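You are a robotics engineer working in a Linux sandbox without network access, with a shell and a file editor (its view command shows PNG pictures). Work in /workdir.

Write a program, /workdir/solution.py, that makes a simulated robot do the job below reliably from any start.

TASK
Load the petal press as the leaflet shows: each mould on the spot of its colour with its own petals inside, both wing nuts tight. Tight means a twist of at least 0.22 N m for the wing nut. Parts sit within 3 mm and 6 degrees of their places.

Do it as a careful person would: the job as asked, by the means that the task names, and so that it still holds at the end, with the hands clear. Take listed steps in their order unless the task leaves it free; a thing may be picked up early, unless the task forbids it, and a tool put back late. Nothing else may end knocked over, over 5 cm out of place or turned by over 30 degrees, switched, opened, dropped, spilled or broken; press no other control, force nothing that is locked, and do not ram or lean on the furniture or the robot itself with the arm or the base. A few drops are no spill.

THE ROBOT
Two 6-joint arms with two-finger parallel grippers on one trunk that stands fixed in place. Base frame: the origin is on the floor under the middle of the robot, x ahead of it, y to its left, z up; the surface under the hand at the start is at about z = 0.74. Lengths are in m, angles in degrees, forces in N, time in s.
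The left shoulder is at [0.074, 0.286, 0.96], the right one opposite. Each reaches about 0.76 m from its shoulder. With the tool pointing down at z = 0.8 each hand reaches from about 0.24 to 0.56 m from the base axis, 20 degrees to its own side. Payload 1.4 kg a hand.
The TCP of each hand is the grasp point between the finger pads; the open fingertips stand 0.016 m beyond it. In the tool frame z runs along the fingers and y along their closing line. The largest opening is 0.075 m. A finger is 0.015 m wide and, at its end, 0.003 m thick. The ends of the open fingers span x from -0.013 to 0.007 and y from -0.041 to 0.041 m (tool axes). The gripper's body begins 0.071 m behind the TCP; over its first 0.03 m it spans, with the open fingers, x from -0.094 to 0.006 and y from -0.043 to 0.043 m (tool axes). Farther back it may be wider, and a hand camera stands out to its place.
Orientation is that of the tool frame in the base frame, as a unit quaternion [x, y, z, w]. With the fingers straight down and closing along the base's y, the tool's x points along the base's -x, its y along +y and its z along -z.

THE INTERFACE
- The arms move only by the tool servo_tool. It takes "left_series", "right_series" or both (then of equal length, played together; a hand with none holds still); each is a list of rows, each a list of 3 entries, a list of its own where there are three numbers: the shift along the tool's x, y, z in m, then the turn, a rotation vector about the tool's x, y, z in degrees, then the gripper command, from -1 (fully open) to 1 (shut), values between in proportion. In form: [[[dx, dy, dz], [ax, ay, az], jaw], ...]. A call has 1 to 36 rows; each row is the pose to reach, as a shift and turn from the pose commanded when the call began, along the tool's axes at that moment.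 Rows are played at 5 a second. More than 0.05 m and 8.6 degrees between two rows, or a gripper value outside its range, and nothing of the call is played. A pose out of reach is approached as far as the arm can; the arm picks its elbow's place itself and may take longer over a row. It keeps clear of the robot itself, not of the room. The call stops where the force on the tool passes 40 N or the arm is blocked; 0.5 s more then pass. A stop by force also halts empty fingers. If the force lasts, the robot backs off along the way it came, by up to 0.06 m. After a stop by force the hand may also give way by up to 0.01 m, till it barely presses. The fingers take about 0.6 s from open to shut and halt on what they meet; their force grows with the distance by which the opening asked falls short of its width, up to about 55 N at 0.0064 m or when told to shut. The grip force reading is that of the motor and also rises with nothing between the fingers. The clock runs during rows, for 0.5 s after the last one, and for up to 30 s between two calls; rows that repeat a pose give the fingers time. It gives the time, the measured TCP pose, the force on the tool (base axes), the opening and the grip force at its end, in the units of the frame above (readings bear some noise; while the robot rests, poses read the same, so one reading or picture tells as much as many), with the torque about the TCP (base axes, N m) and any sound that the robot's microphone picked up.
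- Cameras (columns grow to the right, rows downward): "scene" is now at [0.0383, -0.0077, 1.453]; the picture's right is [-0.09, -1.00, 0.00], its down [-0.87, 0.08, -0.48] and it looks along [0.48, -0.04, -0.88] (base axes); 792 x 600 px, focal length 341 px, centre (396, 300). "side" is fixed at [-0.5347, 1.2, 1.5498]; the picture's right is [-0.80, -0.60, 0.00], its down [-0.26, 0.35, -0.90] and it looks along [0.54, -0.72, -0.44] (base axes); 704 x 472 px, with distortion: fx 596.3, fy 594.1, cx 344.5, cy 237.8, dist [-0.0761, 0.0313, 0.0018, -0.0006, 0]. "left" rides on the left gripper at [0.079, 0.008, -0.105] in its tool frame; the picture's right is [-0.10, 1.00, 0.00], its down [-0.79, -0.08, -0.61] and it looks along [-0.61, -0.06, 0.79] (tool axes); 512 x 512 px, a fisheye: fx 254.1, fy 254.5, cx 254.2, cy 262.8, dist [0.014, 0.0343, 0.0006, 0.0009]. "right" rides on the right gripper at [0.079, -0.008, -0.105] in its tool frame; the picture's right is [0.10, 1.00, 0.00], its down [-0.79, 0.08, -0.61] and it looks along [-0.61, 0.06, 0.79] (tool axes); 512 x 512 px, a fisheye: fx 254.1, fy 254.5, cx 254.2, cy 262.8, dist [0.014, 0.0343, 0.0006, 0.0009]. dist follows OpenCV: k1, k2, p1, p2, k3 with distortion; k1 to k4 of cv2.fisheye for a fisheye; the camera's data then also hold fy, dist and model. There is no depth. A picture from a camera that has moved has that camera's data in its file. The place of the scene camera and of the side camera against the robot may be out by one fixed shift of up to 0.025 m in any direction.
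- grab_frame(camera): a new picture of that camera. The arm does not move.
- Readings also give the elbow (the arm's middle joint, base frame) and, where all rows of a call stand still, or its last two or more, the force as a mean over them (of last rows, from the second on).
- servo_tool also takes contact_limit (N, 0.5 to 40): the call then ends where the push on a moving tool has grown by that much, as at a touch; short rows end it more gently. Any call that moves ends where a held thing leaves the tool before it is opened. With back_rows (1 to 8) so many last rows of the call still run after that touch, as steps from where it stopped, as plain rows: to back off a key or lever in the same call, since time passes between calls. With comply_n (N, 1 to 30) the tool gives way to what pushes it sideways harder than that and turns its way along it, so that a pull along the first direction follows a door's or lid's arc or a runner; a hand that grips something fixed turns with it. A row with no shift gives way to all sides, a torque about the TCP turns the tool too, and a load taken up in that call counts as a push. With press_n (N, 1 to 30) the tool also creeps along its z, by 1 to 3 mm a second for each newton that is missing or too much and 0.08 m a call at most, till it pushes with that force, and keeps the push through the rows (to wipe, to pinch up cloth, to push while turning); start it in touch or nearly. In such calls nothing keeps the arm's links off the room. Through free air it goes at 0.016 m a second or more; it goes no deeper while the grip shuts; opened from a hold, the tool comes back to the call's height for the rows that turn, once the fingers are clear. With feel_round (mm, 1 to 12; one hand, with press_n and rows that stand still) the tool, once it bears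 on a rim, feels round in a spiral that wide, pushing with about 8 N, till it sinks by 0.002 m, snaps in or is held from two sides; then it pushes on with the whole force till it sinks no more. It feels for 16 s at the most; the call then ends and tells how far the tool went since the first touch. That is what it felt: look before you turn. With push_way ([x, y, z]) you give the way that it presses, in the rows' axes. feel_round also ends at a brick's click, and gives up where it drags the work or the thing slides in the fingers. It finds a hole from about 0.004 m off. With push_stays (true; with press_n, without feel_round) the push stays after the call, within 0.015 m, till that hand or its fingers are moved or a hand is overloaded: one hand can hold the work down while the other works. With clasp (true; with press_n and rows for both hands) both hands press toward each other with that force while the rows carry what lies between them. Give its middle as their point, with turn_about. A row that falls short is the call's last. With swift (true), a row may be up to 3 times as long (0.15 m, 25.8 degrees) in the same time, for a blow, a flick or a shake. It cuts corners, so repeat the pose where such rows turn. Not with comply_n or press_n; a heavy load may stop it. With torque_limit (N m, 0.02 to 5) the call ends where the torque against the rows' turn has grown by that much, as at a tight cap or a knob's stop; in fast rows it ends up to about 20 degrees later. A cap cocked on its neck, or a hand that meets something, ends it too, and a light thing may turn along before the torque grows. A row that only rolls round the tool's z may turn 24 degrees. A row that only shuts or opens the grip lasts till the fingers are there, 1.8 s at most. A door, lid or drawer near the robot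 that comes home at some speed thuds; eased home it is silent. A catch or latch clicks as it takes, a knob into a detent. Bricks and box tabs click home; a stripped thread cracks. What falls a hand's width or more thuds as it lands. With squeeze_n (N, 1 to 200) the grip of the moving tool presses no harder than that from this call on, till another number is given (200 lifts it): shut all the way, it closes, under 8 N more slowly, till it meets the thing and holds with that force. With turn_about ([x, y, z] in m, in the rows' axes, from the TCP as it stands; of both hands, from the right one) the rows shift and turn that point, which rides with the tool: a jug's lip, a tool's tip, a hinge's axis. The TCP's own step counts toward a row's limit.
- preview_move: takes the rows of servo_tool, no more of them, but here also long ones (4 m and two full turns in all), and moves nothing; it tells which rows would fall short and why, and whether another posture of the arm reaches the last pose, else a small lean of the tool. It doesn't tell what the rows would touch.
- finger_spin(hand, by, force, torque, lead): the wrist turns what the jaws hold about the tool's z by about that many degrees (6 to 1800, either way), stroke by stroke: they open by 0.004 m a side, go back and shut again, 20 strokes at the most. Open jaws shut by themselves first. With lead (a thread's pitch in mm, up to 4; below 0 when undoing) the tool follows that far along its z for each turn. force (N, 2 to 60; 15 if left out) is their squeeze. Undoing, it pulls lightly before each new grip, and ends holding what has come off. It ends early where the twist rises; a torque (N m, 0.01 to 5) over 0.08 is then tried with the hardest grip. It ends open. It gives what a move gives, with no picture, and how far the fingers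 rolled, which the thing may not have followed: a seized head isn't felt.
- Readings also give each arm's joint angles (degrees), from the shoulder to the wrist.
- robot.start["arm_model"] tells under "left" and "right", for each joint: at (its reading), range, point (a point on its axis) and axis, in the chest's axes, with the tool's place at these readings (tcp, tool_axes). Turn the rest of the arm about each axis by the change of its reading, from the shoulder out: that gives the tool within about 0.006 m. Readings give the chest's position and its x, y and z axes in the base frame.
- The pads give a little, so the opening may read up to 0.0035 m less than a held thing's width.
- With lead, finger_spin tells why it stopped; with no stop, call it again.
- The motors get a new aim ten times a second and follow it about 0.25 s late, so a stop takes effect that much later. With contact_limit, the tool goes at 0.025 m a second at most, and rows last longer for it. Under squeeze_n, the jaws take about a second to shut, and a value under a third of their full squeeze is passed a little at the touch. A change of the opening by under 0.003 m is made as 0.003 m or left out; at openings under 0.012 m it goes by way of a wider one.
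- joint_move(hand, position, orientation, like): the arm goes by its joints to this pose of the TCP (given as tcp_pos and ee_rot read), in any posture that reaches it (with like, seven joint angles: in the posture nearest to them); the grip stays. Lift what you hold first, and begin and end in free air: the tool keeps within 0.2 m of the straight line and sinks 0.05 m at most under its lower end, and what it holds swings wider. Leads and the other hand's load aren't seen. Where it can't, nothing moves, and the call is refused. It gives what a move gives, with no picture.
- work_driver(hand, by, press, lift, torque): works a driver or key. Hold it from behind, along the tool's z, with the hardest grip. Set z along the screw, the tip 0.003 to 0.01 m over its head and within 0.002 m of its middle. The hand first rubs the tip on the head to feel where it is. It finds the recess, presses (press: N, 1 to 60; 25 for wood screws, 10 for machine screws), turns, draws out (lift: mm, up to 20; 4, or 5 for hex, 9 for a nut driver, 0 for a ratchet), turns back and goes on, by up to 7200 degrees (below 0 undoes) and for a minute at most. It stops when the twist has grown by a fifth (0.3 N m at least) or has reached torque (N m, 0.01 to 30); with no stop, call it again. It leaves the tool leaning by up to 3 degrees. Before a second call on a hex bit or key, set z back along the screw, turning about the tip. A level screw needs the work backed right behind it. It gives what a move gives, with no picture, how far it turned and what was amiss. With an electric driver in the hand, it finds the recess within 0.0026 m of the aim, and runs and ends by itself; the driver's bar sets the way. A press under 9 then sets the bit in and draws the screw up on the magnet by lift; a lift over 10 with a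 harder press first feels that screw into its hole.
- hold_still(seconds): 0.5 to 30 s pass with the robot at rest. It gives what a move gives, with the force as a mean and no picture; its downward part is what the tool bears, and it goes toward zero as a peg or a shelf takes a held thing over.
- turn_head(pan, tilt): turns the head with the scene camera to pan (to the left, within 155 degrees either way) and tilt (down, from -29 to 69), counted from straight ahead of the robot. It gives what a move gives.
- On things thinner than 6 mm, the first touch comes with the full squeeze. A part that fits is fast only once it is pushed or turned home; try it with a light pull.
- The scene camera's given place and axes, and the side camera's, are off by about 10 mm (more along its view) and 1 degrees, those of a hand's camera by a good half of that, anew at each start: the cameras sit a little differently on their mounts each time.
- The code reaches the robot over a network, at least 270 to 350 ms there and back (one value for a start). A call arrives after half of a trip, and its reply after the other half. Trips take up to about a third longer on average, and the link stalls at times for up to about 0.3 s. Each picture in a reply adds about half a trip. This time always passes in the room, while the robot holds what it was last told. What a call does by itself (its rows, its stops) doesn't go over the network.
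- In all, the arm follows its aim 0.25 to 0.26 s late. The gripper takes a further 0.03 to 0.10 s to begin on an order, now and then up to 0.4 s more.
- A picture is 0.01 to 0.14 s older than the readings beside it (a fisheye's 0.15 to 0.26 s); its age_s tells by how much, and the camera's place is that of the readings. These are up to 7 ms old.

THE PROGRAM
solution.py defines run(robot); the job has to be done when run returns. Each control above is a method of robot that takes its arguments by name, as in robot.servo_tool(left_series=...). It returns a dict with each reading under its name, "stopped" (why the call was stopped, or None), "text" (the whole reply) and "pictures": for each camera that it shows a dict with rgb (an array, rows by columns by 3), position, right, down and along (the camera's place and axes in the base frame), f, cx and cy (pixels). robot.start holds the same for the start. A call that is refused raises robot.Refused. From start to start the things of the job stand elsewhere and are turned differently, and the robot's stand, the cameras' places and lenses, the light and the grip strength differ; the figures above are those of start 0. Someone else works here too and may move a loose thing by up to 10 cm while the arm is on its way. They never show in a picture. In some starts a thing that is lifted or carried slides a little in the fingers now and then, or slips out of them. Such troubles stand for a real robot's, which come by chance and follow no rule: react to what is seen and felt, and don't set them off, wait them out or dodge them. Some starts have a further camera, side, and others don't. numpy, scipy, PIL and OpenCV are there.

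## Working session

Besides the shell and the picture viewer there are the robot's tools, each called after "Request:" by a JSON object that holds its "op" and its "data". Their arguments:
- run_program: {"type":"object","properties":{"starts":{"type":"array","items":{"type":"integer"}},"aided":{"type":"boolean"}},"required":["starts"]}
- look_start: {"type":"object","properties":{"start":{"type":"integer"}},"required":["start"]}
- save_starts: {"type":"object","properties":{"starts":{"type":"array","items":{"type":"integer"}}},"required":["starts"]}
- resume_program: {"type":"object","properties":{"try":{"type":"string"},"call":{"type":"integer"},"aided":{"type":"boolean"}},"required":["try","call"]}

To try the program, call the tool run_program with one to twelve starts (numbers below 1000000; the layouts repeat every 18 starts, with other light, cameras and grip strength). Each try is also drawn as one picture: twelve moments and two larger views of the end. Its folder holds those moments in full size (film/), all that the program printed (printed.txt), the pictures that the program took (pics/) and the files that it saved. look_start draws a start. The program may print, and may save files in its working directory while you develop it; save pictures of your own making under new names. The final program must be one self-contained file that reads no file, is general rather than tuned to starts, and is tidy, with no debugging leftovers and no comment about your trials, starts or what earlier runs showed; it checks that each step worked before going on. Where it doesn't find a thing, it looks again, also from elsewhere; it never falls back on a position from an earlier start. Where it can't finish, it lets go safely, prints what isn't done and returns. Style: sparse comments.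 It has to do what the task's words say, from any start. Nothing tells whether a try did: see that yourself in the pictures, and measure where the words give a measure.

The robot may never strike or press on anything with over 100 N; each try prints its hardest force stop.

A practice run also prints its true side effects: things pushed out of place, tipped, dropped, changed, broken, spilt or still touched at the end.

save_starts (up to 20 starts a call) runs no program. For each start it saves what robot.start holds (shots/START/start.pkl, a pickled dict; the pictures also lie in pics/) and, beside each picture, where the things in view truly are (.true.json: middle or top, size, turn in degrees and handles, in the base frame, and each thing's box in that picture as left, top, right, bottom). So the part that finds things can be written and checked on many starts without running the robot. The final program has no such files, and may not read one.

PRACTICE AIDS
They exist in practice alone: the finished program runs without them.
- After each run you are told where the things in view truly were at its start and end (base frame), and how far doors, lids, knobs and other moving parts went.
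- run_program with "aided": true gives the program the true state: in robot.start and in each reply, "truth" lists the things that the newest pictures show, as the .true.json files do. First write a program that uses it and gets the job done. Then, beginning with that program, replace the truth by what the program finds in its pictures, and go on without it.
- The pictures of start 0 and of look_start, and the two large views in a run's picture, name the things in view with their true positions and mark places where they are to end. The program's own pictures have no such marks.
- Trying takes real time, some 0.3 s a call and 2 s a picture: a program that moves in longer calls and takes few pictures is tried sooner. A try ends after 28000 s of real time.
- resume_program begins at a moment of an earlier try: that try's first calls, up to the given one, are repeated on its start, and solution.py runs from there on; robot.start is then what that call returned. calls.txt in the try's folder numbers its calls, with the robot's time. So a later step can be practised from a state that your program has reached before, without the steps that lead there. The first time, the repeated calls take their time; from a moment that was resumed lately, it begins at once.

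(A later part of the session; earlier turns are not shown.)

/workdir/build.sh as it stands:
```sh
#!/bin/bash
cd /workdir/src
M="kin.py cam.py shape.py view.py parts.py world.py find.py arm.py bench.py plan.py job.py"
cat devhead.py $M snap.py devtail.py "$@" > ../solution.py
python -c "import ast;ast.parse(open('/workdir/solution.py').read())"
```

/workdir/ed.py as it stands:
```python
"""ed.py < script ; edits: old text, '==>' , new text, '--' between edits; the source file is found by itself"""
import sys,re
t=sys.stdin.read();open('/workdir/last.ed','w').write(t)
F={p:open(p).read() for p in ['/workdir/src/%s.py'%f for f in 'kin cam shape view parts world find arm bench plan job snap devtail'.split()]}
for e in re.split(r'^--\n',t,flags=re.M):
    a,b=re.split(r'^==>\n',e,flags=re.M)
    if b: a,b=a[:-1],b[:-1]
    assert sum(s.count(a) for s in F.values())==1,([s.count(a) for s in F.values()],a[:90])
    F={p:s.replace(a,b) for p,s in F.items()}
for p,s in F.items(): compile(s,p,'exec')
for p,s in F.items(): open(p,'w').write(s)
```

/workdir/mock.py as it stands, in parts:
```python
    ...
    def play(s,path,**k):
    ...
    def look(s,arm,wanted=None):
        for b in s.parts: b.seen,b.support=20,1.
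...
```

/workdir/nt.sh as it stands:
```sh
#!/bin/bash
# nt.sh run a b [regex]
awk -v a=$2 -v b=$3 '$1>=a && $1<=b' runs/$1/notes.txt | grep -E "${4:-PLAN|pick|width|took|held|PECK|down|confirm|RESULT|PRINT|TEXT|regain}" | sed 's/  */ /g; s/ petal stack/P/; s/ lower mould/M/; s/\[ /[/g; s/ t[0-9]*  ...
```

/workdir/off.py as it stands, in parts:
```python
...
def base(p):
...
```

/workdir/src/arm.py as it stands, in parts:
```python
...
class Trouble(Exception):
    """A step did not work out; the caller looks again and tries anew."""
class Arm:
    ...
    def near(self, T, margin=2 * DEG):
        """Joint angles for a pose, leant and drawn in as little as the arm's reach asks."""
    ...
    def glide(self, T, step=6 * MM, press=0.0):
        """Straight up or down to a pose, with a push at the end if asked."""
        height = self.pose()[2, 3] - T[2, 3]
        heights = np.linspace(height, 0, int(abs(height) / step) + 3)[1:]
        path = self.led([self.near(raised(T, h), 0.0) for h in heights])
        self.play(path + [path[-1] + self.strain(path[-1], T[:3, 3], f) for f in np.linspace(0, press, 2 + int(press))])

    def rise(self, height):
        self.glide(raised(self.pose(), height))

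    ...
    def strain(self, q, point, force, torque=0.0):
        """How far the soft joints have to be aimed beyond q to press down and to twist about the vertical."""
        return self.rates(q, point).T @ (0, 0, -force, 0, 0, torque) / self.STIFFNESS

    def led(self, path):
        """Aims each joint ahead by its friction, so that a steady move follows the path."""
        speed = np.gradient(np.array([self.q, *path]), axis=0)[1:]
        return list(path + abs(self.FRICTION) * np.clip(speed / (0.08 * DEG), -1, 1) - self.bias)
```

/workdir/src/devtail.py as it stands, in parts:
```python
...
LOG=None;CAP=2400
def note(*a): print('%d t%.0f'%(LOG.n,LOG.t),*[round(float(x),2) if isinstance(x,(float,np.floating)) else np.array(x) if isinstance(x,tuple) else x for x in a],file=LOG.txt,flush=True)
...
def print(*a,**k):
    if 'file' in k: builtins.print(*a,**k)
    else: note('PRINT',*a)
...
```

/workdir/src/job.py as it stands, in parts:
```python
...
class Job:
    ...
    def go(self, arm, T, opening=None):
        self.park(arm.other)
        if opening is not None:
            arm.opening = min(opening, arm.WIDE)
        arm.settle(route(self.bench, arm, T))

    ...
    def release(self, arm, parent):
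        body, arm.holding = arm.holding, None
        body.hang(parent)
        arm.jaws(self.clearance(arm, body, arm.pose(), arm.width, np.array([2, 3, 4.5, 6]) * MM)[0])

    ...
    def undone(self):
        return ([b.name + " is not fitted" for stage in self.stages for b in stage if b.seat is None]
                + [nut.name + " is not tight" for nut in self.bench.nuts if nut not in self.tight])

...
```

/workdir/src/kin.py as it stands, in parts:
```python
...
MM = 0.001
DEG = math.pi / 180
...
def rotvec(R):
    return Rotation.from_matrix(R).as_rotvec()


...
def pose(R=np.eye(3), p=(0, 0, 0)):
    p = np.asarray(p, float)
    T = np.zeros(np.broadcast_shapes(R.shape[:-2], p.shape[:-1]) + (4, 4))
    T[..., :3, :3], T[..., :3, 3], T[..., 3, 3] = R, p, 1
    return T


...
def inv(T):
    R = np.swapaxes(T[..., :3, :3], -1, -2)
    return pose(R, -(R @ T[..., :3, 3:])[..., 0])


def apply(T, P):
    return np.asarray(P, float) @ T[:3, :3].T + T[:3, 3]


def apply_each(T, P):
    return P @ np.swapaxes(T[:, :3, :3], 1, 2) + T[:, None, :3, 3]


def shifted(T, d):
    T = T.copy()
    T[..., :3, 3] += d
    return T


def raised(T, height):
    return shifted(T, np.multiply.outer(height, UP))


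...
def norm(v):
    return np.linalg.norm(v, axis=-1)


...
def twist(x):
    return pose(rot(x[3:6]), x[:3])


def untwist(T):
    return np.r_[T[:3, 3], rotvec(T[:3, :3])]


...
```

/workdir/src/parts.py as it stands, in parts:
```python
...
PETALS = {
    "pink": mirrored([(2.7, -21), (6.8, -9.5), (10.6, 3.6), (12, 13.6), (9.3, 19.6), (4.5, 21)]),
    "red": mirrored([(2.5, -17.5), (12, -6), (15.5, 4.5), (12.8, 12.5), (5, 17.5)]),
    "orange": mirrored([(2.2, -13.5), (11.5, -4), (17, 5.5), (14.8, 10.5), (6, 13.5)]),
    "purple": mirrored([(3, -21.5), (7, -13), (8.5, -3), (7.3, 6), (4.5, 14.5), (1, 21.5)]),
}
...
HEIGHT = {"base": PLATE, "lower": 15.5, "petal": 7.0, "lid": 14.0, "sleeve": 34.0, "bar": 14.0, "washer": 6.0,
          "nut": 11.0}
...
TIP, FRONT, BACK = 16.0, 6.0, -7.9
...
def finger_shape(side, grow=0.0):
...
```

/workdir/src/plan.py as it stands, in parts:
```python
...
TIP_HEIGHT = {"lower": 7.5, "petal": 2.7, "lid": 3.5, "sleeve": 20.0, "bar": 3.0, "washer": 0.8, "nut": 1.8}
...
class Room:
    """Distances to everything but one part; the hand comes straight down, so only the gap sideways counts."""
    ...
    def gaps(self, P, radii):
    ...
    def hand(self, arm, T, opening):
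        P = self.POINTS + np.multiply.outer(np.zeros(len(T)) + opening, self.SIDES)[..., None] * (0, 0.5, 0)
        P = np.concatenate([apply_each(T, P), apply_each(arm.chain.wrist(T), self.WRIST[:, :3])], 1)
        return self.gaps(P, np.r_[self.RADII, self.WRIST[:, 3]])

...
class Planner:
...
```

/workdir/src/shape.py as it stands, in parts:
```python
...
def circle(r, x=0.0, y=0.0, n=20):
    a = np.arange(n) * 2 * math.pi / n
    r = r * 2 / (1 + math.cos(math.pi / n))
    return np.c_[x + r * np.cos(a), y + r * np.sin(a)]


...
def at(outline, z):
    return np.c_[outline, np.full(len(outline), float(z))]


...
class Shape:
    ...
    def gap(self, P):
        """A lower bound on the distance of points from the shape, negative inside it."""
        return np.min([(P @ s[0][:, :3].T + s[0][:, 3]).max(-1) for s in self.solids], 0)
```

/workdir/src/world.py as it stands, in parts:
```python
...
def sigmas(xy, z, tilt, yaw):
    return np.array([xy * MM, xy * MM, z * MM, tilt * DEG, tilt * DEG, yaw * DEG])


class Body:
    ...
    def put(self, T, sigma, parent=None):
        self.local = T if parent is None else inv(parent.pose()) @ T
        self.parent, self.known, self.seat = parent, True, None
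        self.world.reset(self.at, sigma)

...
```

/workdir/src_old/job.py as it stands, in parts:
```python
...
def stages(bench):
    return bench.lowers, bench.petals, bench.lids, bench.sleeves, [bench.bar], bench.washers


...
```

View /workdir/a.png

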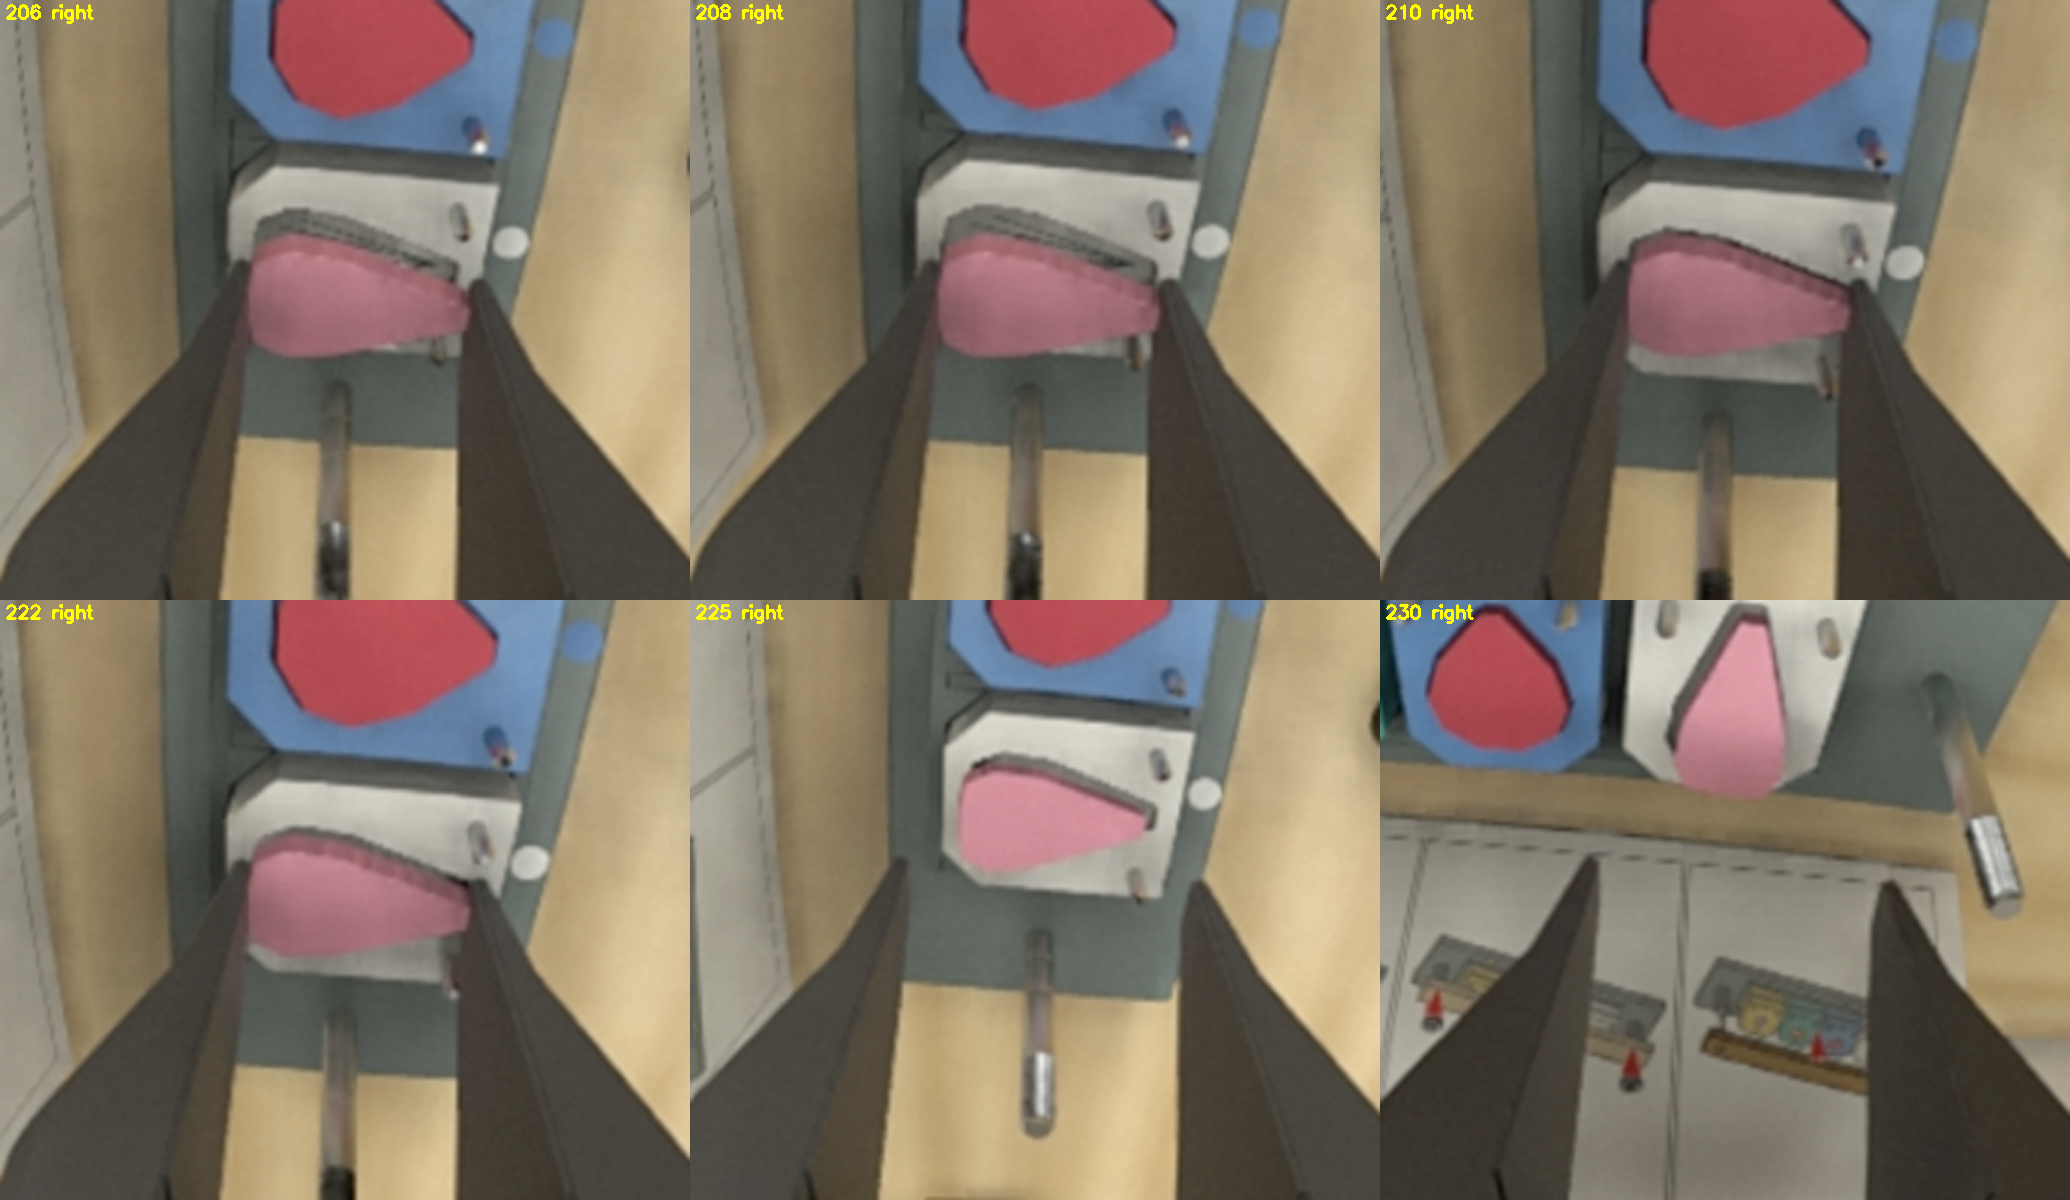

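```bash
cd /workdir && ./nt.sh 012_start7 640 2000 'WRENCH|LIMIT|twist|TWISTED|PRINT|THREAD|pick' 120 | tail -n 100 | cut -c1-110
```

```text
736 TWISTED 0.0 (-124.2 -0.0 74.6 y153.1 t0.0) slip -0.12 0.7 (510.2 -93.9 -0.0 y-88.6 t0.1)
739 pick nut 2 off [2.2 0.5 0.7] [-0.3 0.1 -0. ] support 0.71
742 pick nut 2 off [1.5 0.8 1.2] [-0.4 0. 0.3] support 0.8
746 TWISTED 149.66 (-124.2 -0.0 74.0 y6.3 t0.0) slip 2.53 0.83 (510.3 -93.7 -0.0 y-88.4 t0.2)
749 pick nut 2 off [2.7 -1.9 3.8] [0.4 0.5 -0.4] support 0.73
752 pick nut 2 off [-1.2 0.4 0.4] [0.1 -0. -0. ] support 0.75
756 TWISTED 32.43 (-124.2 -0.1 74.2 y-26.7 t0.0) slip -0.6 0.79 (510.8 -93.7 -0.0 y-88.3 t0.2)
759 pick nut 2 off [1.1 -0.1 0.4] [-0.2 -0. 0.4] support 0.73
763 TWISTED 149.86 (-124.2 -0.0 73.6 y-175.6 t0.0) slip 0.9 0.83 (510.8 -93.6 -0.0 y-88.3 t0.1)
766 pick nut 2 off [2.5 -2.7 3.4] [0.5 0.6 -0.4] support 0.71
769 pick nut 2 off [-1. 0.4 2.2] [-0.1 -0.1 0.2] support 0.7
772 pick nut 2 off [0.1 -0.9 1. ] [0.2 0. 0.1] support 0.68
776 TWISTED 31.02 (-124.2 -0.1 73.4 y152.7 t0.0) slip -0.86 0.81 (511.2 -93.7 -0.0 y-88.3 t0.2)
779 pick nut 2 off [0.9 -0.3 1.3] [-0. -0.1 -0.1] support 0.75
782 pick nut 2 off [-0.3 -0.4 -1.3] [-0. 0. 0.2] support 0.71
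786 TWISTED 149.83 (-124.2 -0.1 73.0 y6.0 t0.0) slip 3.19 0.73 (511.2 -93.2 -0.0 y-88.2 t0.2)
789 pick nut 2 off [-0.3 -2.1 1.8] [0.3 0.2 -0.4] support 0.65
792 pick nut 2 off [-0.5 -1.6 0.6] [0.2 0.2 0. ] support 0.64
796 TWISTED 32.65 (-124.2 -0.1 72.7 y-27.6 t0.0) slip -1.36 0.73 (511.4 -93.4 -0.0 y-88.3 t0.2)
799 pick nut 2 off [3.2 2.4 4.7] [-0.7 0. 0.4] support 0.78
802 pick nut 2 off [-0.1 -1. -1.8] [0.2 -0. 0.1] support 0.78
805 pick nut 2 off [0.5 -0. 0.5] [-0.2 0. -0.1] support 0.75
809 TWISTED 149.85 (-124.2 -0.1 72.3 y-174.2 t0.0) slip 3.23 0.71 (511.4 -93.2 -0.0 y-88.2 t0.2)
812 pick nut 2 off [3.5 -1.9 3.2] [0.7 0.6 -0.2] support 0.71
815 pick nut 2 off [0.3 -0.1 0.8] [-0.1 -0.1 -0.1] support 0.69
819 TWISTED 32.39 (-124.2 -0.1 72.2 y152.2 t0.0) slip -1.06 0.74 (511.7 -93.1 -0.0 y-88.2 t0.2)
822 pick nut 2 off [-1.6 -0.5 -2.8] [-0. -0. -0.2] support 0.8
825 pick nut 2 off [0.9 1.2 2.5] [-0.1 0. -0.1] support 0.81
828 pick nut 2 off [-1.4 0.1 -2.6] [0.1 -0. -0.2] support 0.8
831 pick nut 2 off [-0.1 -0.2 -0.7] [0.1 -0. -0. ] support 0.75
835 TWISTED 149.74 (-124.2 -0.0 71.8 y6.0 t0.0) slip 3.07 0.8 (511.5 -92.7 -0.0 y-88.2 t0.2)
838 pick nut 2 off [-0.2 -2.7 -0.1] [0.3 0.2 -0.1] support 0.75
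841 pick nut 2 off [-3.3 0.6 -2.5] [-0.2 -0.2 0.1] support 0.64
844 pick nut 2 off [1.4 1.2 2.8] [-0.2 -0.2 0. ] support 0.78
847 pick nut 2 off [3.7 -1.1 1.8] [0.4 0.6 -0.2] support 0.71
851 TWISTED 32.96 (-124.2 -0.1 71.6 y-29.6 t0.0) slip -2.97 0.74 (511.9 -93.0 -0.0 y-88.3 t0.2)
854 pick nut 2 off [-0.2 0.1 1.2] [-0.1 -0. 0.2] support 0.76
857 pick nut 2 off [-0.2 0.5 0.7] [-0.2 0. -0.2] support 0.76
861 TWISTED 149.91 (-124.2 -0.1 71.3 y-173.5 t0.0) slip 6.15 0.8 (511.7 -92.8 -0.0 y-88.2 t0.2)
864 pick nut 2 off [0.2 -0.9 -1.1] [0.2 0.1 0.1] support 0.69
868 TWISTED 33.22 (-124.2 -0.0 71.0 y152.4 t0.0) slip -0.76 0.76 (512.0 -92.8 -0.0 y-88.2 t0.2)
871 pick nut 2 off [0.9 -0. 0.1] [-0. 0. 0.1] support 0.78
875 TWISTED 149.89 (-124.2 -0.1 70.6 y5.5 t0.0) slip 2.86 0.83 (511.9 -92.6 -0.0 y-88.2 t0.2)
878 pick nut 2 off [0.1 -2.1 3. ] [0.2 0. -0.1] support 0.74
881 pick nut 2 off [-3.6 0.1 -3.3] [-0.1 0. -0.1] support 0.75
884 pick nut 2 off [0.7 0.5 2.6] [-0.1 -0. 0.1] support 0.76
887 pick nut 2 off [3.2 -0.3 2.4] [0.2 0.3 0. ] support 0.71
891 TWISTED 32.25 (-124.2 -0.1 70.4 y-28.1 t0.0) slip -1.7 0.79 (512.4 -92.5 -0.0 y-88.2 t0.2)
894 pick nut 2 off [2.2 0.4 -0.3] [-0.2 -0. 0.4] support 0.77
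897 pick nut 2 off [1.4 1.1 1.3] [-0.2 0.2 0.2] support 0.8
901 TWISTED 149.97 (-124.2 -0.0 70.2 y-174.7 t0.0) slip 3.35 0.84 (512.1 -92.3 -0.0 y-88.1 t0.2)
904 pick nut 2 off [2.1 -2.7 2.4] [0.5 0.4 -0.1] support 0.76
907 pick nut 2 off [-1.5 0.2 0.4] [-0. -0.1 0.1] support 0.66
911 TWISTED 32.01 (-124.2 0.1 69.8 y154.9 t0.0) slip 1.53 0.77 (512.5 -92.3 -0.0 y-87.9 t0.2)
914 pick nut 2 off [1.8 0.5 0.1] [-0.1 -0. 0.6] support 0.8
916 LIMIT 14.8 [-0.13, -0.08, -0.03]
917 twist 16.01 [0. -0.4 0.4 -0.9 0.7 1.7] [0.08, -0.03, 0.2] [-4.6, 2.3, 0.0] 14.8
918 twist 18.06 [0. -0.8 0.8 -1.2 0.9 2. ] [0.05, -0.02, 0.34] [12.4, -9.1, 1.1] 14.8
919 twist 20.91 [0. -0.5 0.3 -0.8 0.8 1.9] [0.02, -0.01, 0.21] [5.3, -2.6, 0.8] 14.8
920 twist 22.53 [0.1 -1.2 1.6 -1.8 0.8 2.5] [0.06, -0.18, 0.3] [5.2, -5.2, 0.6] 14.8
921 twist 25.33 [-0.1 -0.6 0.6 -1. 0.9 2.3] [0.09, 0.06, 0.36] [8.9, -7.2, 1.6] 14.8
922 twist 27.4 [0.1 -0.5 0.2 -0.8 0.9 2.5] [0.08, 0.01, 0.34] [7.5, -6.5, 0.3] 14.8
923 twist 29.57 [-0. -1. 1.1 -1.6 1.1 2.9] [-0.06, -0.12, 0.45] [4.2, -3.0, -1.0] 14.8
924 twist 31.96 [0.2 -0.8 0.8 -1.3 1.2 2.9] [-0.04, -0.11, 0.46] [-2.3, 1.5, 0.1] 14.8
925 twist 33.84 [0.1 -0.8 0.9 -1.5 1.1 3.4] [0.05, -0.17, 0.46] [0.3, -1.8, -0.3] 14.8
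926 twist 36.24 [-0. -0.7 0.8 -1.3 1.2 3.5] [-0.05, 0.04, 0.61] [11.4, -9.0, 2.0] 14.8
928 TWISTED 35.96 (-124.1 0.0 70.0 y120.2 t0.0) slip 1.5 0.75 (512.1 -91.8 -0.0 y-87.9 t0.2)
929 WRENCH right 15.0 -87.5 102.5
933 TWISTED 0.0 (124.3 -0.0 76.2 y0.5 t0.0) slip -0.78 0.84 (511.0 -96.1 -0.0 y-88.5 t0.2)
936 pick nut 1 off [-0.3 0.8 1.8] [-0.2 0. -0.2] support 0.8
939 pick nut 1 off [-0.6 -0.5 0.7] [0.2 0. -0.1] support 0.78
943 TWISTED 189.35 (124.2 0.1 75.4 y170.3 t0.0) slip -1.09 0.62 (510.0 -95.6 -0.0 y-88.4 t0.2)
946 pick nut 1 off [1.4 0.4 1.5] [-0.1 -0.1 0.3] support 0.8
949 pick nut 1 off [2. 0.8 1.1] [-0.2 0.2 0.2] support 0.85
953 TWISTED 179.31 (124.2 0.1 74.7 y-10.7 t0.0) slip -1.64 0.7 (509.7 -95.6 -0.0 y-88.3 t0.2)
956 pick nut 1 off [0.8 0.8 1.5] [-0.1 0.1 0.2] support 0.78
959 pick nut 1 off [0.3 -0.3 0.2] [-0.1 0. 0.1] support 0.72
963 TWISTED 178.12 (124.2 0.1 74.1 y170.3 t0.0) slip -0.91 0.74 (509.6 -95.6 -0.0 y-88.3 t0.2)
966 pick nut 1 off [1.9 -0.1 0.7] [-0.1 0.2 0.7] support 0.88
970 TWISTED 178.96 (124.2 0.1 73.5 y-11.3 t0.0) slip -2.25 0.78 (509.6 -95.7 -0.0 y-88.3 t0.2)
973 pick nut 1 off [1.5 -0. 1.8] [-0.1 0.1 0.2] support 0.8
976 pick nut 1 off [1. 0. 0.4] [-0.3 0.1 -0. ] support 0.78
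980 TWISTED 177.8 (124.2 0.0 73.1 y169.5 t0.0) slip -1.42 0.72 (509.6 -95.7 -0.0 y-88.2 t0.2)
983 pick nut 1 off [1.6 0.4 2.8] [-0. 0.1 0.2] support 0.85
986 pick nut 1 off [0.5 -0.7 0.3] [0. 0.1 -0. ] support 0.77
990 TWISTED 178.46 (124.2 0.1 72.4 y-10.4 t0.0) slip -1.22 0.75 (509.4 -95.7 -0.0 y-88.2 t0.2)
993 pick nut 1 off [1.4 0.7 1.6] [-0.2 0.2 0.2] support 0.78
996 pick nut 1 off [0.1 -2. -1.3] [0.4 0. -0.3] support 0.78
1000 TWISTED 178.77 (124.2 0.1 71.9 y169.2 t0.0) slip -1.89 0.73 (509.4 -95.4 -0.0 y-88.2 t0.2)
1003 pick nut 1 off [2.1 1.5 1.8] [-0.2 0.1 0.6] support 0.83
1006 pick nut 1 off [0.8 -0.7 -0.1] [0.1 0. 0.1] support 0.79
1010 TWISTED 178.58 (124.2 0.1 71.3 y-10.7 t0.0) slip -0.91 0.77 (509.3 -95.4 -0.0 y-88.1 t0.2)
1013 pick nut 1 off [-0.3 -0.1 0.1] [0.1 -0. 0.3] support 0.81
1017 TWISTED 178.72 (124.2 0.1 70.8 y168.2 t0.0) slip -2.09 0.71 (509.1 -95.2 -0.0 y-88.1 t0.2)
1020 pick nut 1 off [1.8 -0.6 0.3] [-0.1 0.1 0.4] support 0.82
1024 TWISTED 177.39 (124.2 0.1 70.1 y-11.7 t0.0) slip -2.31 0.73 (509.3 -95.7 -0.0 y-88.1 t0.2)
1027 pick nut 1 off [-1.8 -0.9 -0.8] [0.1 0. -0.1] support 0.78
1031 TWISTED 177.31 (124.2 0.0 69.6 y169.1 t0.0) slip -1.84 0.74 (509.2 -95.4 -0.0 y-88.0 t0.2)
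1034 pick nut 1 off [0.9 0.5 1. ] [-0.3 0.1 0.3] support 0.81
1036 LIMIT 154.16 [-0.01, 0.17, 0.0]
```

```bash
cd /workdir && cp -r src src_012 && python ed.py <<'E'
PLATE, RIB, PITCH, STUD, STUD_TOP, LEAD, PEDESTAL = 15.4, 5.0,
==>
PLATE, RIB, PITCH, STUD, STUD_TOP, LEAD, PEDESTAL = 16.0, 5.0,
--
"lower": 15.5, "petal": 7.0
==>
"lower": 16.0, "petal": 7.0
--
HEIGHT["lower"], 24.2), at(circle(0.6, x, -19.5, 10), 26.4)],
==>
HEIGHT["lower"], 24.7), at(circle(0.6, x, -19.5, 10), 26.9)],
--
"petal": 2.7, "lid": 3.5, "sleeve": 20.0
==>
"petal": 0.8, "lid": 3.5, "sleeve": 20.0
--
ENTRY = {"lower": 5.0, "petal": 3.5, "lid": 7.4, "sleeve": 68.6, "bar": 34.6, "washer": 20.6, "nut": 14.6}
==>
ENTRY = {"lower": 5.0, "petal": 4.0, "lid": 7.8, "sleeve": 68.0, "bar": 34.0, "washer": 20.0, "nut": 14.0}
--
        self.bench, self.floor, self.blocks = bench, floor, []
==>
        self.bench, self.floor, self.blocks, self.posts = bench, floor, [], np.zeros((0, 4))
--
ConvexHull(P[:, :2]).equations))
==>
ConvexHull(P[:, :2]).equations))
                radius = np.ptp(P[:, :2], axis=0).max() / 2
                if radius < 5 * MM:
                    heights = np.arange(P[:, 2].max(), P[:, 2].min(), -15 * MM)
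                    self.posts = np.r_[self.posts, [(*P[:, :2].mean(0), z, radius) for z in heights]]
--
        P = self.POINTS + np.multiply.outer(np.zeros(len(T)) + opening, self.SIDES)[..., None] * (0, 0.5, 0)
==>
        half = (np.zeros(len(T)) + opening)[:, None] / 2
        P = self.POINTS + (half * self.SIDES)[..., None] * (0, 1, 0)
--
        return self.gaps(P, np.r_[self.RADII, self.WRIST[:, 3]])
==>
        posts = apply_each(inv(T), self.posts[:, :3])
        posts[..., 1] = abs(posts[..., 1]) - half
        return np.minimum(self.gaps(P, np.r_[self.RADII, self.WRIST[:, 3]]),
                          (self.FINGER.gap(posts) - self.posts[:, 3] * self.beside(posts)).min(1))

    @staticmethod
    def beside(posts):
        """A post's thickness counts only where it reaches up past the fingertips."""
        return np.clip((TIP + 2 - posts[..., 2] / MM) / 2, 0, 1)
--
    AMPLE = 15 * MM
==>
    FINGER = finger_shape(1)
    AMPLE = 15 * MM
--
"petal": [(3, 0.5)]
==>
"petal": [(1.5, 0)]
--
        self.tight, self.failures = set(), []
==>
        self.beds = dict(zip(b.petals + b.lids, b.lowers * 2))
        self.tight, self.failures = set(), []
--
    def offset(self, body, seat):
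        return untwist(inv(self.base.pose() @ seat) @ body.pose())
==>
    def site(self, body, seat):
        """A seat in the room's axes; petals and lids go by their lower mould, which has some play in its pocket."""
        lower = self.beds.get(body)
        if lower is None or lower.seat is None:
            return self.base.pose() @ seat
        return lower.pose() @ inv(lower.seat) @ seat

    def offset(self, body, seat):
        return untwist(inv(self.site(body, seat)) @ body.pose())
--
        return apply(inv(self.base.pose() @ seat) @ body.pose(), foot)[:, 2].max()
==>
        return apply(twist(self.offset(body, seat)), foot)[:, 2].max()
--
        return raised(self.base.pose() @ seat, height) @ inv(body.local)
==>
        return raised(self.site(body, seat), height) @ inv(body.local)
--
                return (sunk or attempt > 1) and norm(off[:2]) < (0.9 + 0.15 * attempt) * MM and abs(off[5]) < 2.5 * DEG
==>
                return norm(off[:2]) < (0.9 + 0.2 * attempt + SLOPPY) * MM and abs(off[5]) < 2.5 * DEG
--
DEEP_PECKS = [(10, 4.5), (18, 12)]
==>
DEEP_PECKS = [(10, 4.5), (18, 12)]
SLOPPY = 0
--
            learnt += 0.5 * np.clip(aside - self.offset(body, seat), -sigmas(2, 0, 0, 1), sigmas(2, 0, 0, 1))
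==>
            learnt += np.clip(aside - self.offset(body, seat), -sigmas(2, 0, 0, 1), sigmas(2, 0, 0, 1)) / 3.5
--
        self.release(arm, self.base)
==>
        self.release(arm, self.base)
        if body.kind == "petal":
            return Bedding(self, arm, body, seat).work()
--
        self.bench.confirm(view, arm, body, seat, sigma, least)
        note("RESULT"
==>
        if self.bench.confirm(view, arm, body, self.site(body, seat), sigma, least):
            body.seat = seat
        note("RESULT"
--
    def confirm(self, view, arm, body, seat, sigma, least):
        """Takes a part as seated if the picture supports that well enough."""
==>
    def confirm(self, view, arm, body, T, sigma, least):
        """Takes a part as lying at T on the press if the picture supports that well enough."""
--
        body.put(self.base.pose() @ seat, sigma, self.base)
==>
        body.put(T, sigma, self.base)
--
            body.seat, body.sure = seat, True
        else:
            body.local, body.parent, body.known, self.world.P = before
==>
            body.sure = True
            return True
        body.local, body.parent, body.known, self.world.P = before
        return False
--
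    def reach_round(self, arm, body, grip):
==>
    def reach_round(self, arm, body, grip, slack=1.0):
--
sigmas(2, 1.2, 2.5, 2.5) * (1 + attempt ** 2 / 6)).all():
==>
sigmas(2, 1.2, 2.5, 2.5) * (slack + attempt ** 2 / 6)).all():
--
            aim += 0.7 * np.clip(off, -sigmas(4, 3, 3, 3), sigmas(4, 3, 3, 3))
==>
            aim += 0.5 * np.clip(off, -sigmas(4, 3, 3, 3), sigmas(4, 3, 3, 3))
--
            self.job.reach_round(arm, nut, grip)
==>
            self.job.reach_round(arm, nut, grip, 1.6)
--
class Tightening:
==>
class Bedding:
    """Rubs a petal stack lightly with the shut fingertips, so that it slides off the rim into its hollow."""
    PUSH = 0.5

    def __init__(self, job, arm, stack, seat):
        self.job, self.arm, self.stack, self.seat = job, arm, stack, seat
        middle = (0, 0.6 * PETALS[stack.paint][:, 1] @ abs(PETALS[stack.paint][:, 0]) / abs(PETALS[stack.paint][:, 0]).sum())
        self.planner = Planner(job.bench, stack, holds=[(k * math.pi / 9, 0, 0, middle) for k in range(18)])

    def top(self):
        return raised(self.job.site(self.stack, self.seat), (HEIGHT["petal"] - TIP_HEIGHT["petal"]) * MM)

    def stance(self, turn):
        """Moves over the stack, about this far round from the present heading, and gives the tool's pose on it."""
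        arm, top = self.arm, self.top()
        apart = norm(rotvec((inv(arm.pose()) @ top @ self.planner.G)[:, :3, :3]))
        costs = self.planner.costs(arm, top[None])[0] + 6 * (apart - turn) ** 2 + 10 * (self.planner.leans - 0.15) ** 2
        if costs.min() == np.inf:
            raise Trouble("found no way to bed " + self.stack.name)
        G = self.planner.G[costs.argmin()]
        note("stance", apart[costs.argmin()] / DEG, self.planner.leans[costs.argmin()] / DEG, costs.min())
        self.job.go(arm, raised(top @ G, 0.022), 0.0)
        return G

    def rub(self, G, push):
        arm, T, k = self.arm, self.top() @ G, np.arange(36)
        radii = np.interp(k, (0, 27, 35), (3, 8, 0)) * MM
        arm.glide(T, 3 * MM)
        circles = [arm.near(shifted(T, (r * math.cos(a), r * math.sin(a), 0)), 0.0) for r, a in zip(radii, 0.8 * k)]
        arm.play([q + arm.strain(q, T[:3, 3], push) for q in arm.led(circles)])
        note("rubbed", (arm.pose() - T)[:3, 3] / MM)
        arm.rise(0.022)

    def inspect(self):
        """One picture cannot tell a shift from a lift, so the stack is seen from two sides."""
        job, stack = self.job, self.stack
        stack.put(raised(job.site(stack, self.seat), MM), sigmas(1.2, 1.5, 3, 2.5), job.base)
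        job.bench.look(self.arm, stack)
        support, G = stack.support, self.stance(75 * DEG)
        job.bench.look(self.arm, stack)
        off = job.offset(stack, self.seat)
        note("INSPECT", stack.name, support, stack.support, off[:3] / MM, off[3:] / DEG)
        return G, stack.known and min(support, stack.support) > 0.6 and (abs(off) < sigmas(1.8, 1.1, 4, 5)).all()

    def work(self):
        self.arm.rise(0.025)
        for attempt in range(5):
            G, seated = self.inspect()
            if seated and attempt:
                self.stack.seat = self.seat
                return
            if attempt < 4:
                self.rub(G, self.PUSH * (1, 0, 2, 1)[attempt])
        raise Trouble(self.stack.name + " is not seated")


class Tightening:
E
cat > src/x3.py <<'E'
def main(job):
    global CAP,SLOPPY
    s=int(os.getcwd().split('start')[-1]);CAP=1100;job.PATIENCE=4;SLOPPY=2
    job.stages=job.stages[:2];job.tight=set(job.bench.nuts)
    job.work()
    builtins.print(job.undone()[:3],'t',round(LOG.t))
E
cat mock.py; ./build.sh x3.py; python mock.py 1 4 2>&1 | tail -20
```

```text
"""dry run of the job on explored layouts (layouts.pkl), with ideal arms and no pictures: mock.py 0 1 2 [v] [r=seed]"""
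from lv import *
import dev
V='v' in sys.argv;O=dict(a.split('=') for a in sys.argv if '=' in a);LAY=pickle.load(open('layouts.pkl','rb'))
def nt(*a):
    if V or a[0] in('PLAN','WRENCH'): OUT.append(a)
dev.note=nt
R=opening('009_start0')[1];R.Refused=KeyError
def dry(s,seed):
    job=Job(R);B=job.bench;restore(B,*LAY[s]);stat=dict(rows=0,gap=(9,))
    if seed:
        g=np.random.default_rng(seed*100+s)
        for b in B.lowers+B.lids+B.nuts: b.local=b.local@flat(0,0,0,g.uniform(0,6.3))
        if g.random()<.3: B.base.local=B.base.local@flat(0,0,0,math.pi)
    for b in B.parts:
        if not b.known: b.put(flat(.52,-.345,TABLE),1e-3)
    def play(s,path,**k):
        qs=[s.q]
        for e in path:
            q,s.opening=e if isinstance(e,tuple) else (e,s.opening)
            qs+=[(qs[-1]+q)/2,q];stat['rows']+=1
        if len(path)>6:
            r=Room(B,B.parts+[B.board],.7);r.ROBOT_FRONT=-1
            stat['gap']=min(stat['gap'],(round(float(r.hand(s,np.array([s.pose(q=q) for q in qs]),s.width).min()/MM),1),OUT[-1][1] if OUT else ''))
        s.q=s.goal=q;s.parked=False
        if 'squeeze_n' in k: s.width=job.w
        elif s.opening>0: s.width=s.opening
    Arm.play=play;Arm.led=lambda s,p:list(p);Arm.strain=lambda *a,**k:0;Arm.anchor=lambda *a:True
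    def look(s,arm,wanted=None):
        for b in s.parts: b.seen,b.support=20,1.
    def confirm(s,view,arm,body,seat,sigma,least): body.local=body.seat=seat
    def survey(s): s.changed=False
    Bench.look=look;Bench.survey=survey;Bench.picture=Bench.follow=lambda *a:None;Bench.confirm=confirm
    g0=job.grasp;turn={}
    def grasp(arm,body,grip): job.w=grip.width-MM;return g0(arm,body,grip)
    def stroke(s):
        r=s.heading(s.arm.pose())-s.low;s.arm.play(s.swing(s.arm.pose(),s.low));turn[s.nut]=turn.get(s.nut,[])+[round(r/DEG)];return sum(turn[s.nut])>2100
    job.grasp=grasp;Tightening.stroke=stroke;job.PATIENCE=4
    t=time.time()
    for arm in B.arms[::-1]: list(job.look_round(arm, ((0.15, 0.92, 0.0, 0.075), (0.25, 0.88, 0.9, 0.0), (0.12, 0.87, -1.3, 0.04))))
    job.work();print('==',s,seed,round(time.time()-t),'s',stat,[len(v) for v in turn.values()]);return job
if __name__=='__main__':
  for s in [int(a) for a in sys.argv[1:] if a.isdigit()]:
   for seed in eval(O.get('r','[0]')):
    OUT=[];seen=set();dev.print=lambda *a:(str(a) in seen or 'loaded' in str(a) or 'Not done' in str(a) or print(*a),seen.add(str(a)))
    dry(s,seed)
    if V:
        for o in OUT: print(*o)
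    elif 'q' not in sys.argv: print('   ',' '.join('%s:%s%d/%.0f%s'%(o[1][:3],o[2][0],o[3],o[5],('x' if o[4]==44 else '')+('' if o[6] else '>')) if o[0]=='PLAN' else 'W%s%d/%d'%(o[1][0],o[2],o[4]-o[3]) for o in OUT if o[0]!='PLAN' or o[5]>5 or not o[6]))
Traceback (most recent call last):
  File "/workdir/mock.py", line 46, in <module>
    dry(s,seed)
    ~~~^^^^^^^^
  File "/workdir/mock.py", line 40, in dry
    for arm in B.arms[::-1]: list(job.look_round(arm, ((0.15, 0.92, 0.0, 0.075), (0.25, 0.88, 0.9, 0.0), (0.12, 0.87, -1.3, 0.04))))
                             ~~~~^^^^^^^^^^^^^^^^^^^^^^^^^^^^^^^^^^^^^^^^^^^^^^^^^^^^^^^^^^^^^^^^^^^^^^^^^^^^^^^^^^^^^^^^^^^^^^^^^^^
  File "job", line 291, in look_round
  File "job", line 60, in go
  File "arm", line 147, in settle
  File "/workdir/mock.py", line 24, in play
    stat['gap']=min(stat['gap'],(round(float(r.hand(s,np.array([s.pose(q=q) for q in qs]),s.width).min()/MM),1),OUT[-1][1] if OUT else ''))
                                             ~~~~~~^^^^^^^^^^^^^^^^^^^^^^^^^^^^^^^^^^^^^^^^^^^^^^^
  File "plan", line 110, in hand
ValueError: zero-size array to reduction operation minimum which has no identity
```

```bash
cd /workdir && python ed.py <<'E'
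                          (self.FINGER.gap(posts) - self.posts[:, 3] * self.beside(posts)).min(1))

    @staticmethod
    def beside(posts):
        """A post's thickness counts only where it reaches up past the fingertips."""
        return np.clip((TIP + 2 - posts[..., 2] / MM) / 2, 0, 1)
==>
                          (self.FINGER.gap(posts) - self.posts[:, 3]).min(1, initial=self.AMPLE))
E
sed -i 's/def confirm(s,view,arm,body,seat,sigma,least): body.local=body.seat=seat/def confirm(s,view,arm,body,T,sigma,least): body.move(T);return True/' mock.py
./build.sh x3.py; (python mock.py 1 4 > m1.txt 2>&1 & python mock.py 2 13 > m2.txt 2>&1; wait); tail -20 m1.txt m2.txt 2>/dev/null || cat m1.txt m2.txt; python mock.py 1 v | grep -E "stance|PLAN.*petal"
```

```text
found no way to fit pink petal stack, red petal stack, orange petal stack, purple petal stack
== 1 0 2 s {'rows': 663, 'gap': (9,)} []
    whi:l15/6x
found no way to fit pink petal stack, red petal stack, orange petal stack, purple petal stack
== 4 0 2 s {'rows': 658, 'gap': (2.9, 'white lower mould')} []
    tea:l34/6x yel:l34/6
found no way to fit pink petal stack, red petal stack, orange petal stack, purple petal stack
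== 2 0 6 s {'rows': 1147, 'gap': (6.0, 'teal lower mould')} []
    blu:l34/6x yel:l8/6> whi:l0/9> tea:l34/9x>
found no way to fit pink petal stack, red petal stack, orange petal stack, purple petal stack
== 13 0 4 s {'rows': 850, 'gap': (9,)} []
    tea:l22/7>
```

```bash
cd /workdir && python ed.py <<'E'
            gap = np.min([self.room.hand(arm, raised(T[i, k], 2.5 * MM), self.widths[k] + s * MM) for s in spares], 0)
==>
            T = raised(T[i, k], (6 if self.body.kind == "petal" else 2.5) * MM)
            gap = np.min([self.room.hand(arm, T, self.widths[k] + s * MM) for s in spares], 0)
--
        gaps = Room(self.bench, [body]).hand(arm, np.array([raised(T, 2.5 * MM)] * len(spares)), openings)
==>
        gaps = Room(self.bench, [body]).hand(arm, np.array([raised(T, 3 * MM)] * len(spares)), openings)
E
./build.sh x3.py; (python mock.py 1 4 > m1.txt 2>&1 & python mock.py 2 13 > m2.txt 2>&1; wait);  cat m1.txt m2.txt; python mock.py 1 v | grep -E "stance|PLAN.*petal"
```

```text
== 1 0 15 s {'rows': 5031, 'gap': (-3.5, 'teal lid')} [12, 12]
    whi:l15/6x pin:r0/5 red:r15/5 pur:r15/6 tea:l-36/9> Wl14/190 Wr14/190
== 4 0 19 s {'rows': 5138, 'gap': (2.9, 'white lower mould')} [12, 12]
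    tea:l34/6x yel:l34/6 yel:l0/6> blu:l-10/6x> Wl14/190 Wr14/190
== 2 0 20 s {'rows': 6149, 'gap': (4.0, 'sleeve 2')} [24, 13]
    blu:l34/6x yel:l8/6> whi:l0/9> tea:l34/9x> pin:r34/6 yel:l0/6> blu:l0/7> tea:l34/9> was:r34/6 nut:r39/8 Wl34/120 Wr14/190
== 13 0 20 s {'rows': 5366, 'gap': (8.4, 'yellow lid')} [13, 12]
    tea:l22/7> pin:r0/7> nut:r34/9> Wr14/190 Wl14/190
PLAN orange petal stack right 8 27.0 4.3 True (441.7 -214.6 16.0 y-84.3 t0.0) (411.4 8.1 28.0 y84.0 t0.0)
stance 80.00000000000001 8.0 0.7862130947244603
stance 80.00000000000001 8.0 0.7224895221401397
PLAN pink petal stack right 0 42.0 5.2 True (443.9 -266.8 16.0 y-86.6 t0.0) (402.5 -90.7 28.0 y84.0 t0.0)
stance 80.33209221924655 8.0 0.7815517346852084
stance 80.00000000000001 8.0 0.714091176736305
PLAN red petal stack right 15 35.0 5.4 True (451.4 -371.5 16.0 y-90.3 t0.0) (406.2 -41.3 28.0 y84.0 t0.0)
stance 80.25438477929224 8.0 0.7895030452275748
stance 79.99999999999997 8.0 0.7137834999908175
PLAN purple petal stack right 15 43.0 5.5 True (447.3 -319.5 16.0 y-87.9 t0.0) (417.6 57.3 28.0 y84.0 t0.0)
stance 80.25438477929222 8.0 1.0539255542534598
stance 80.00000000000001 8.0 1.1928507509130248
```

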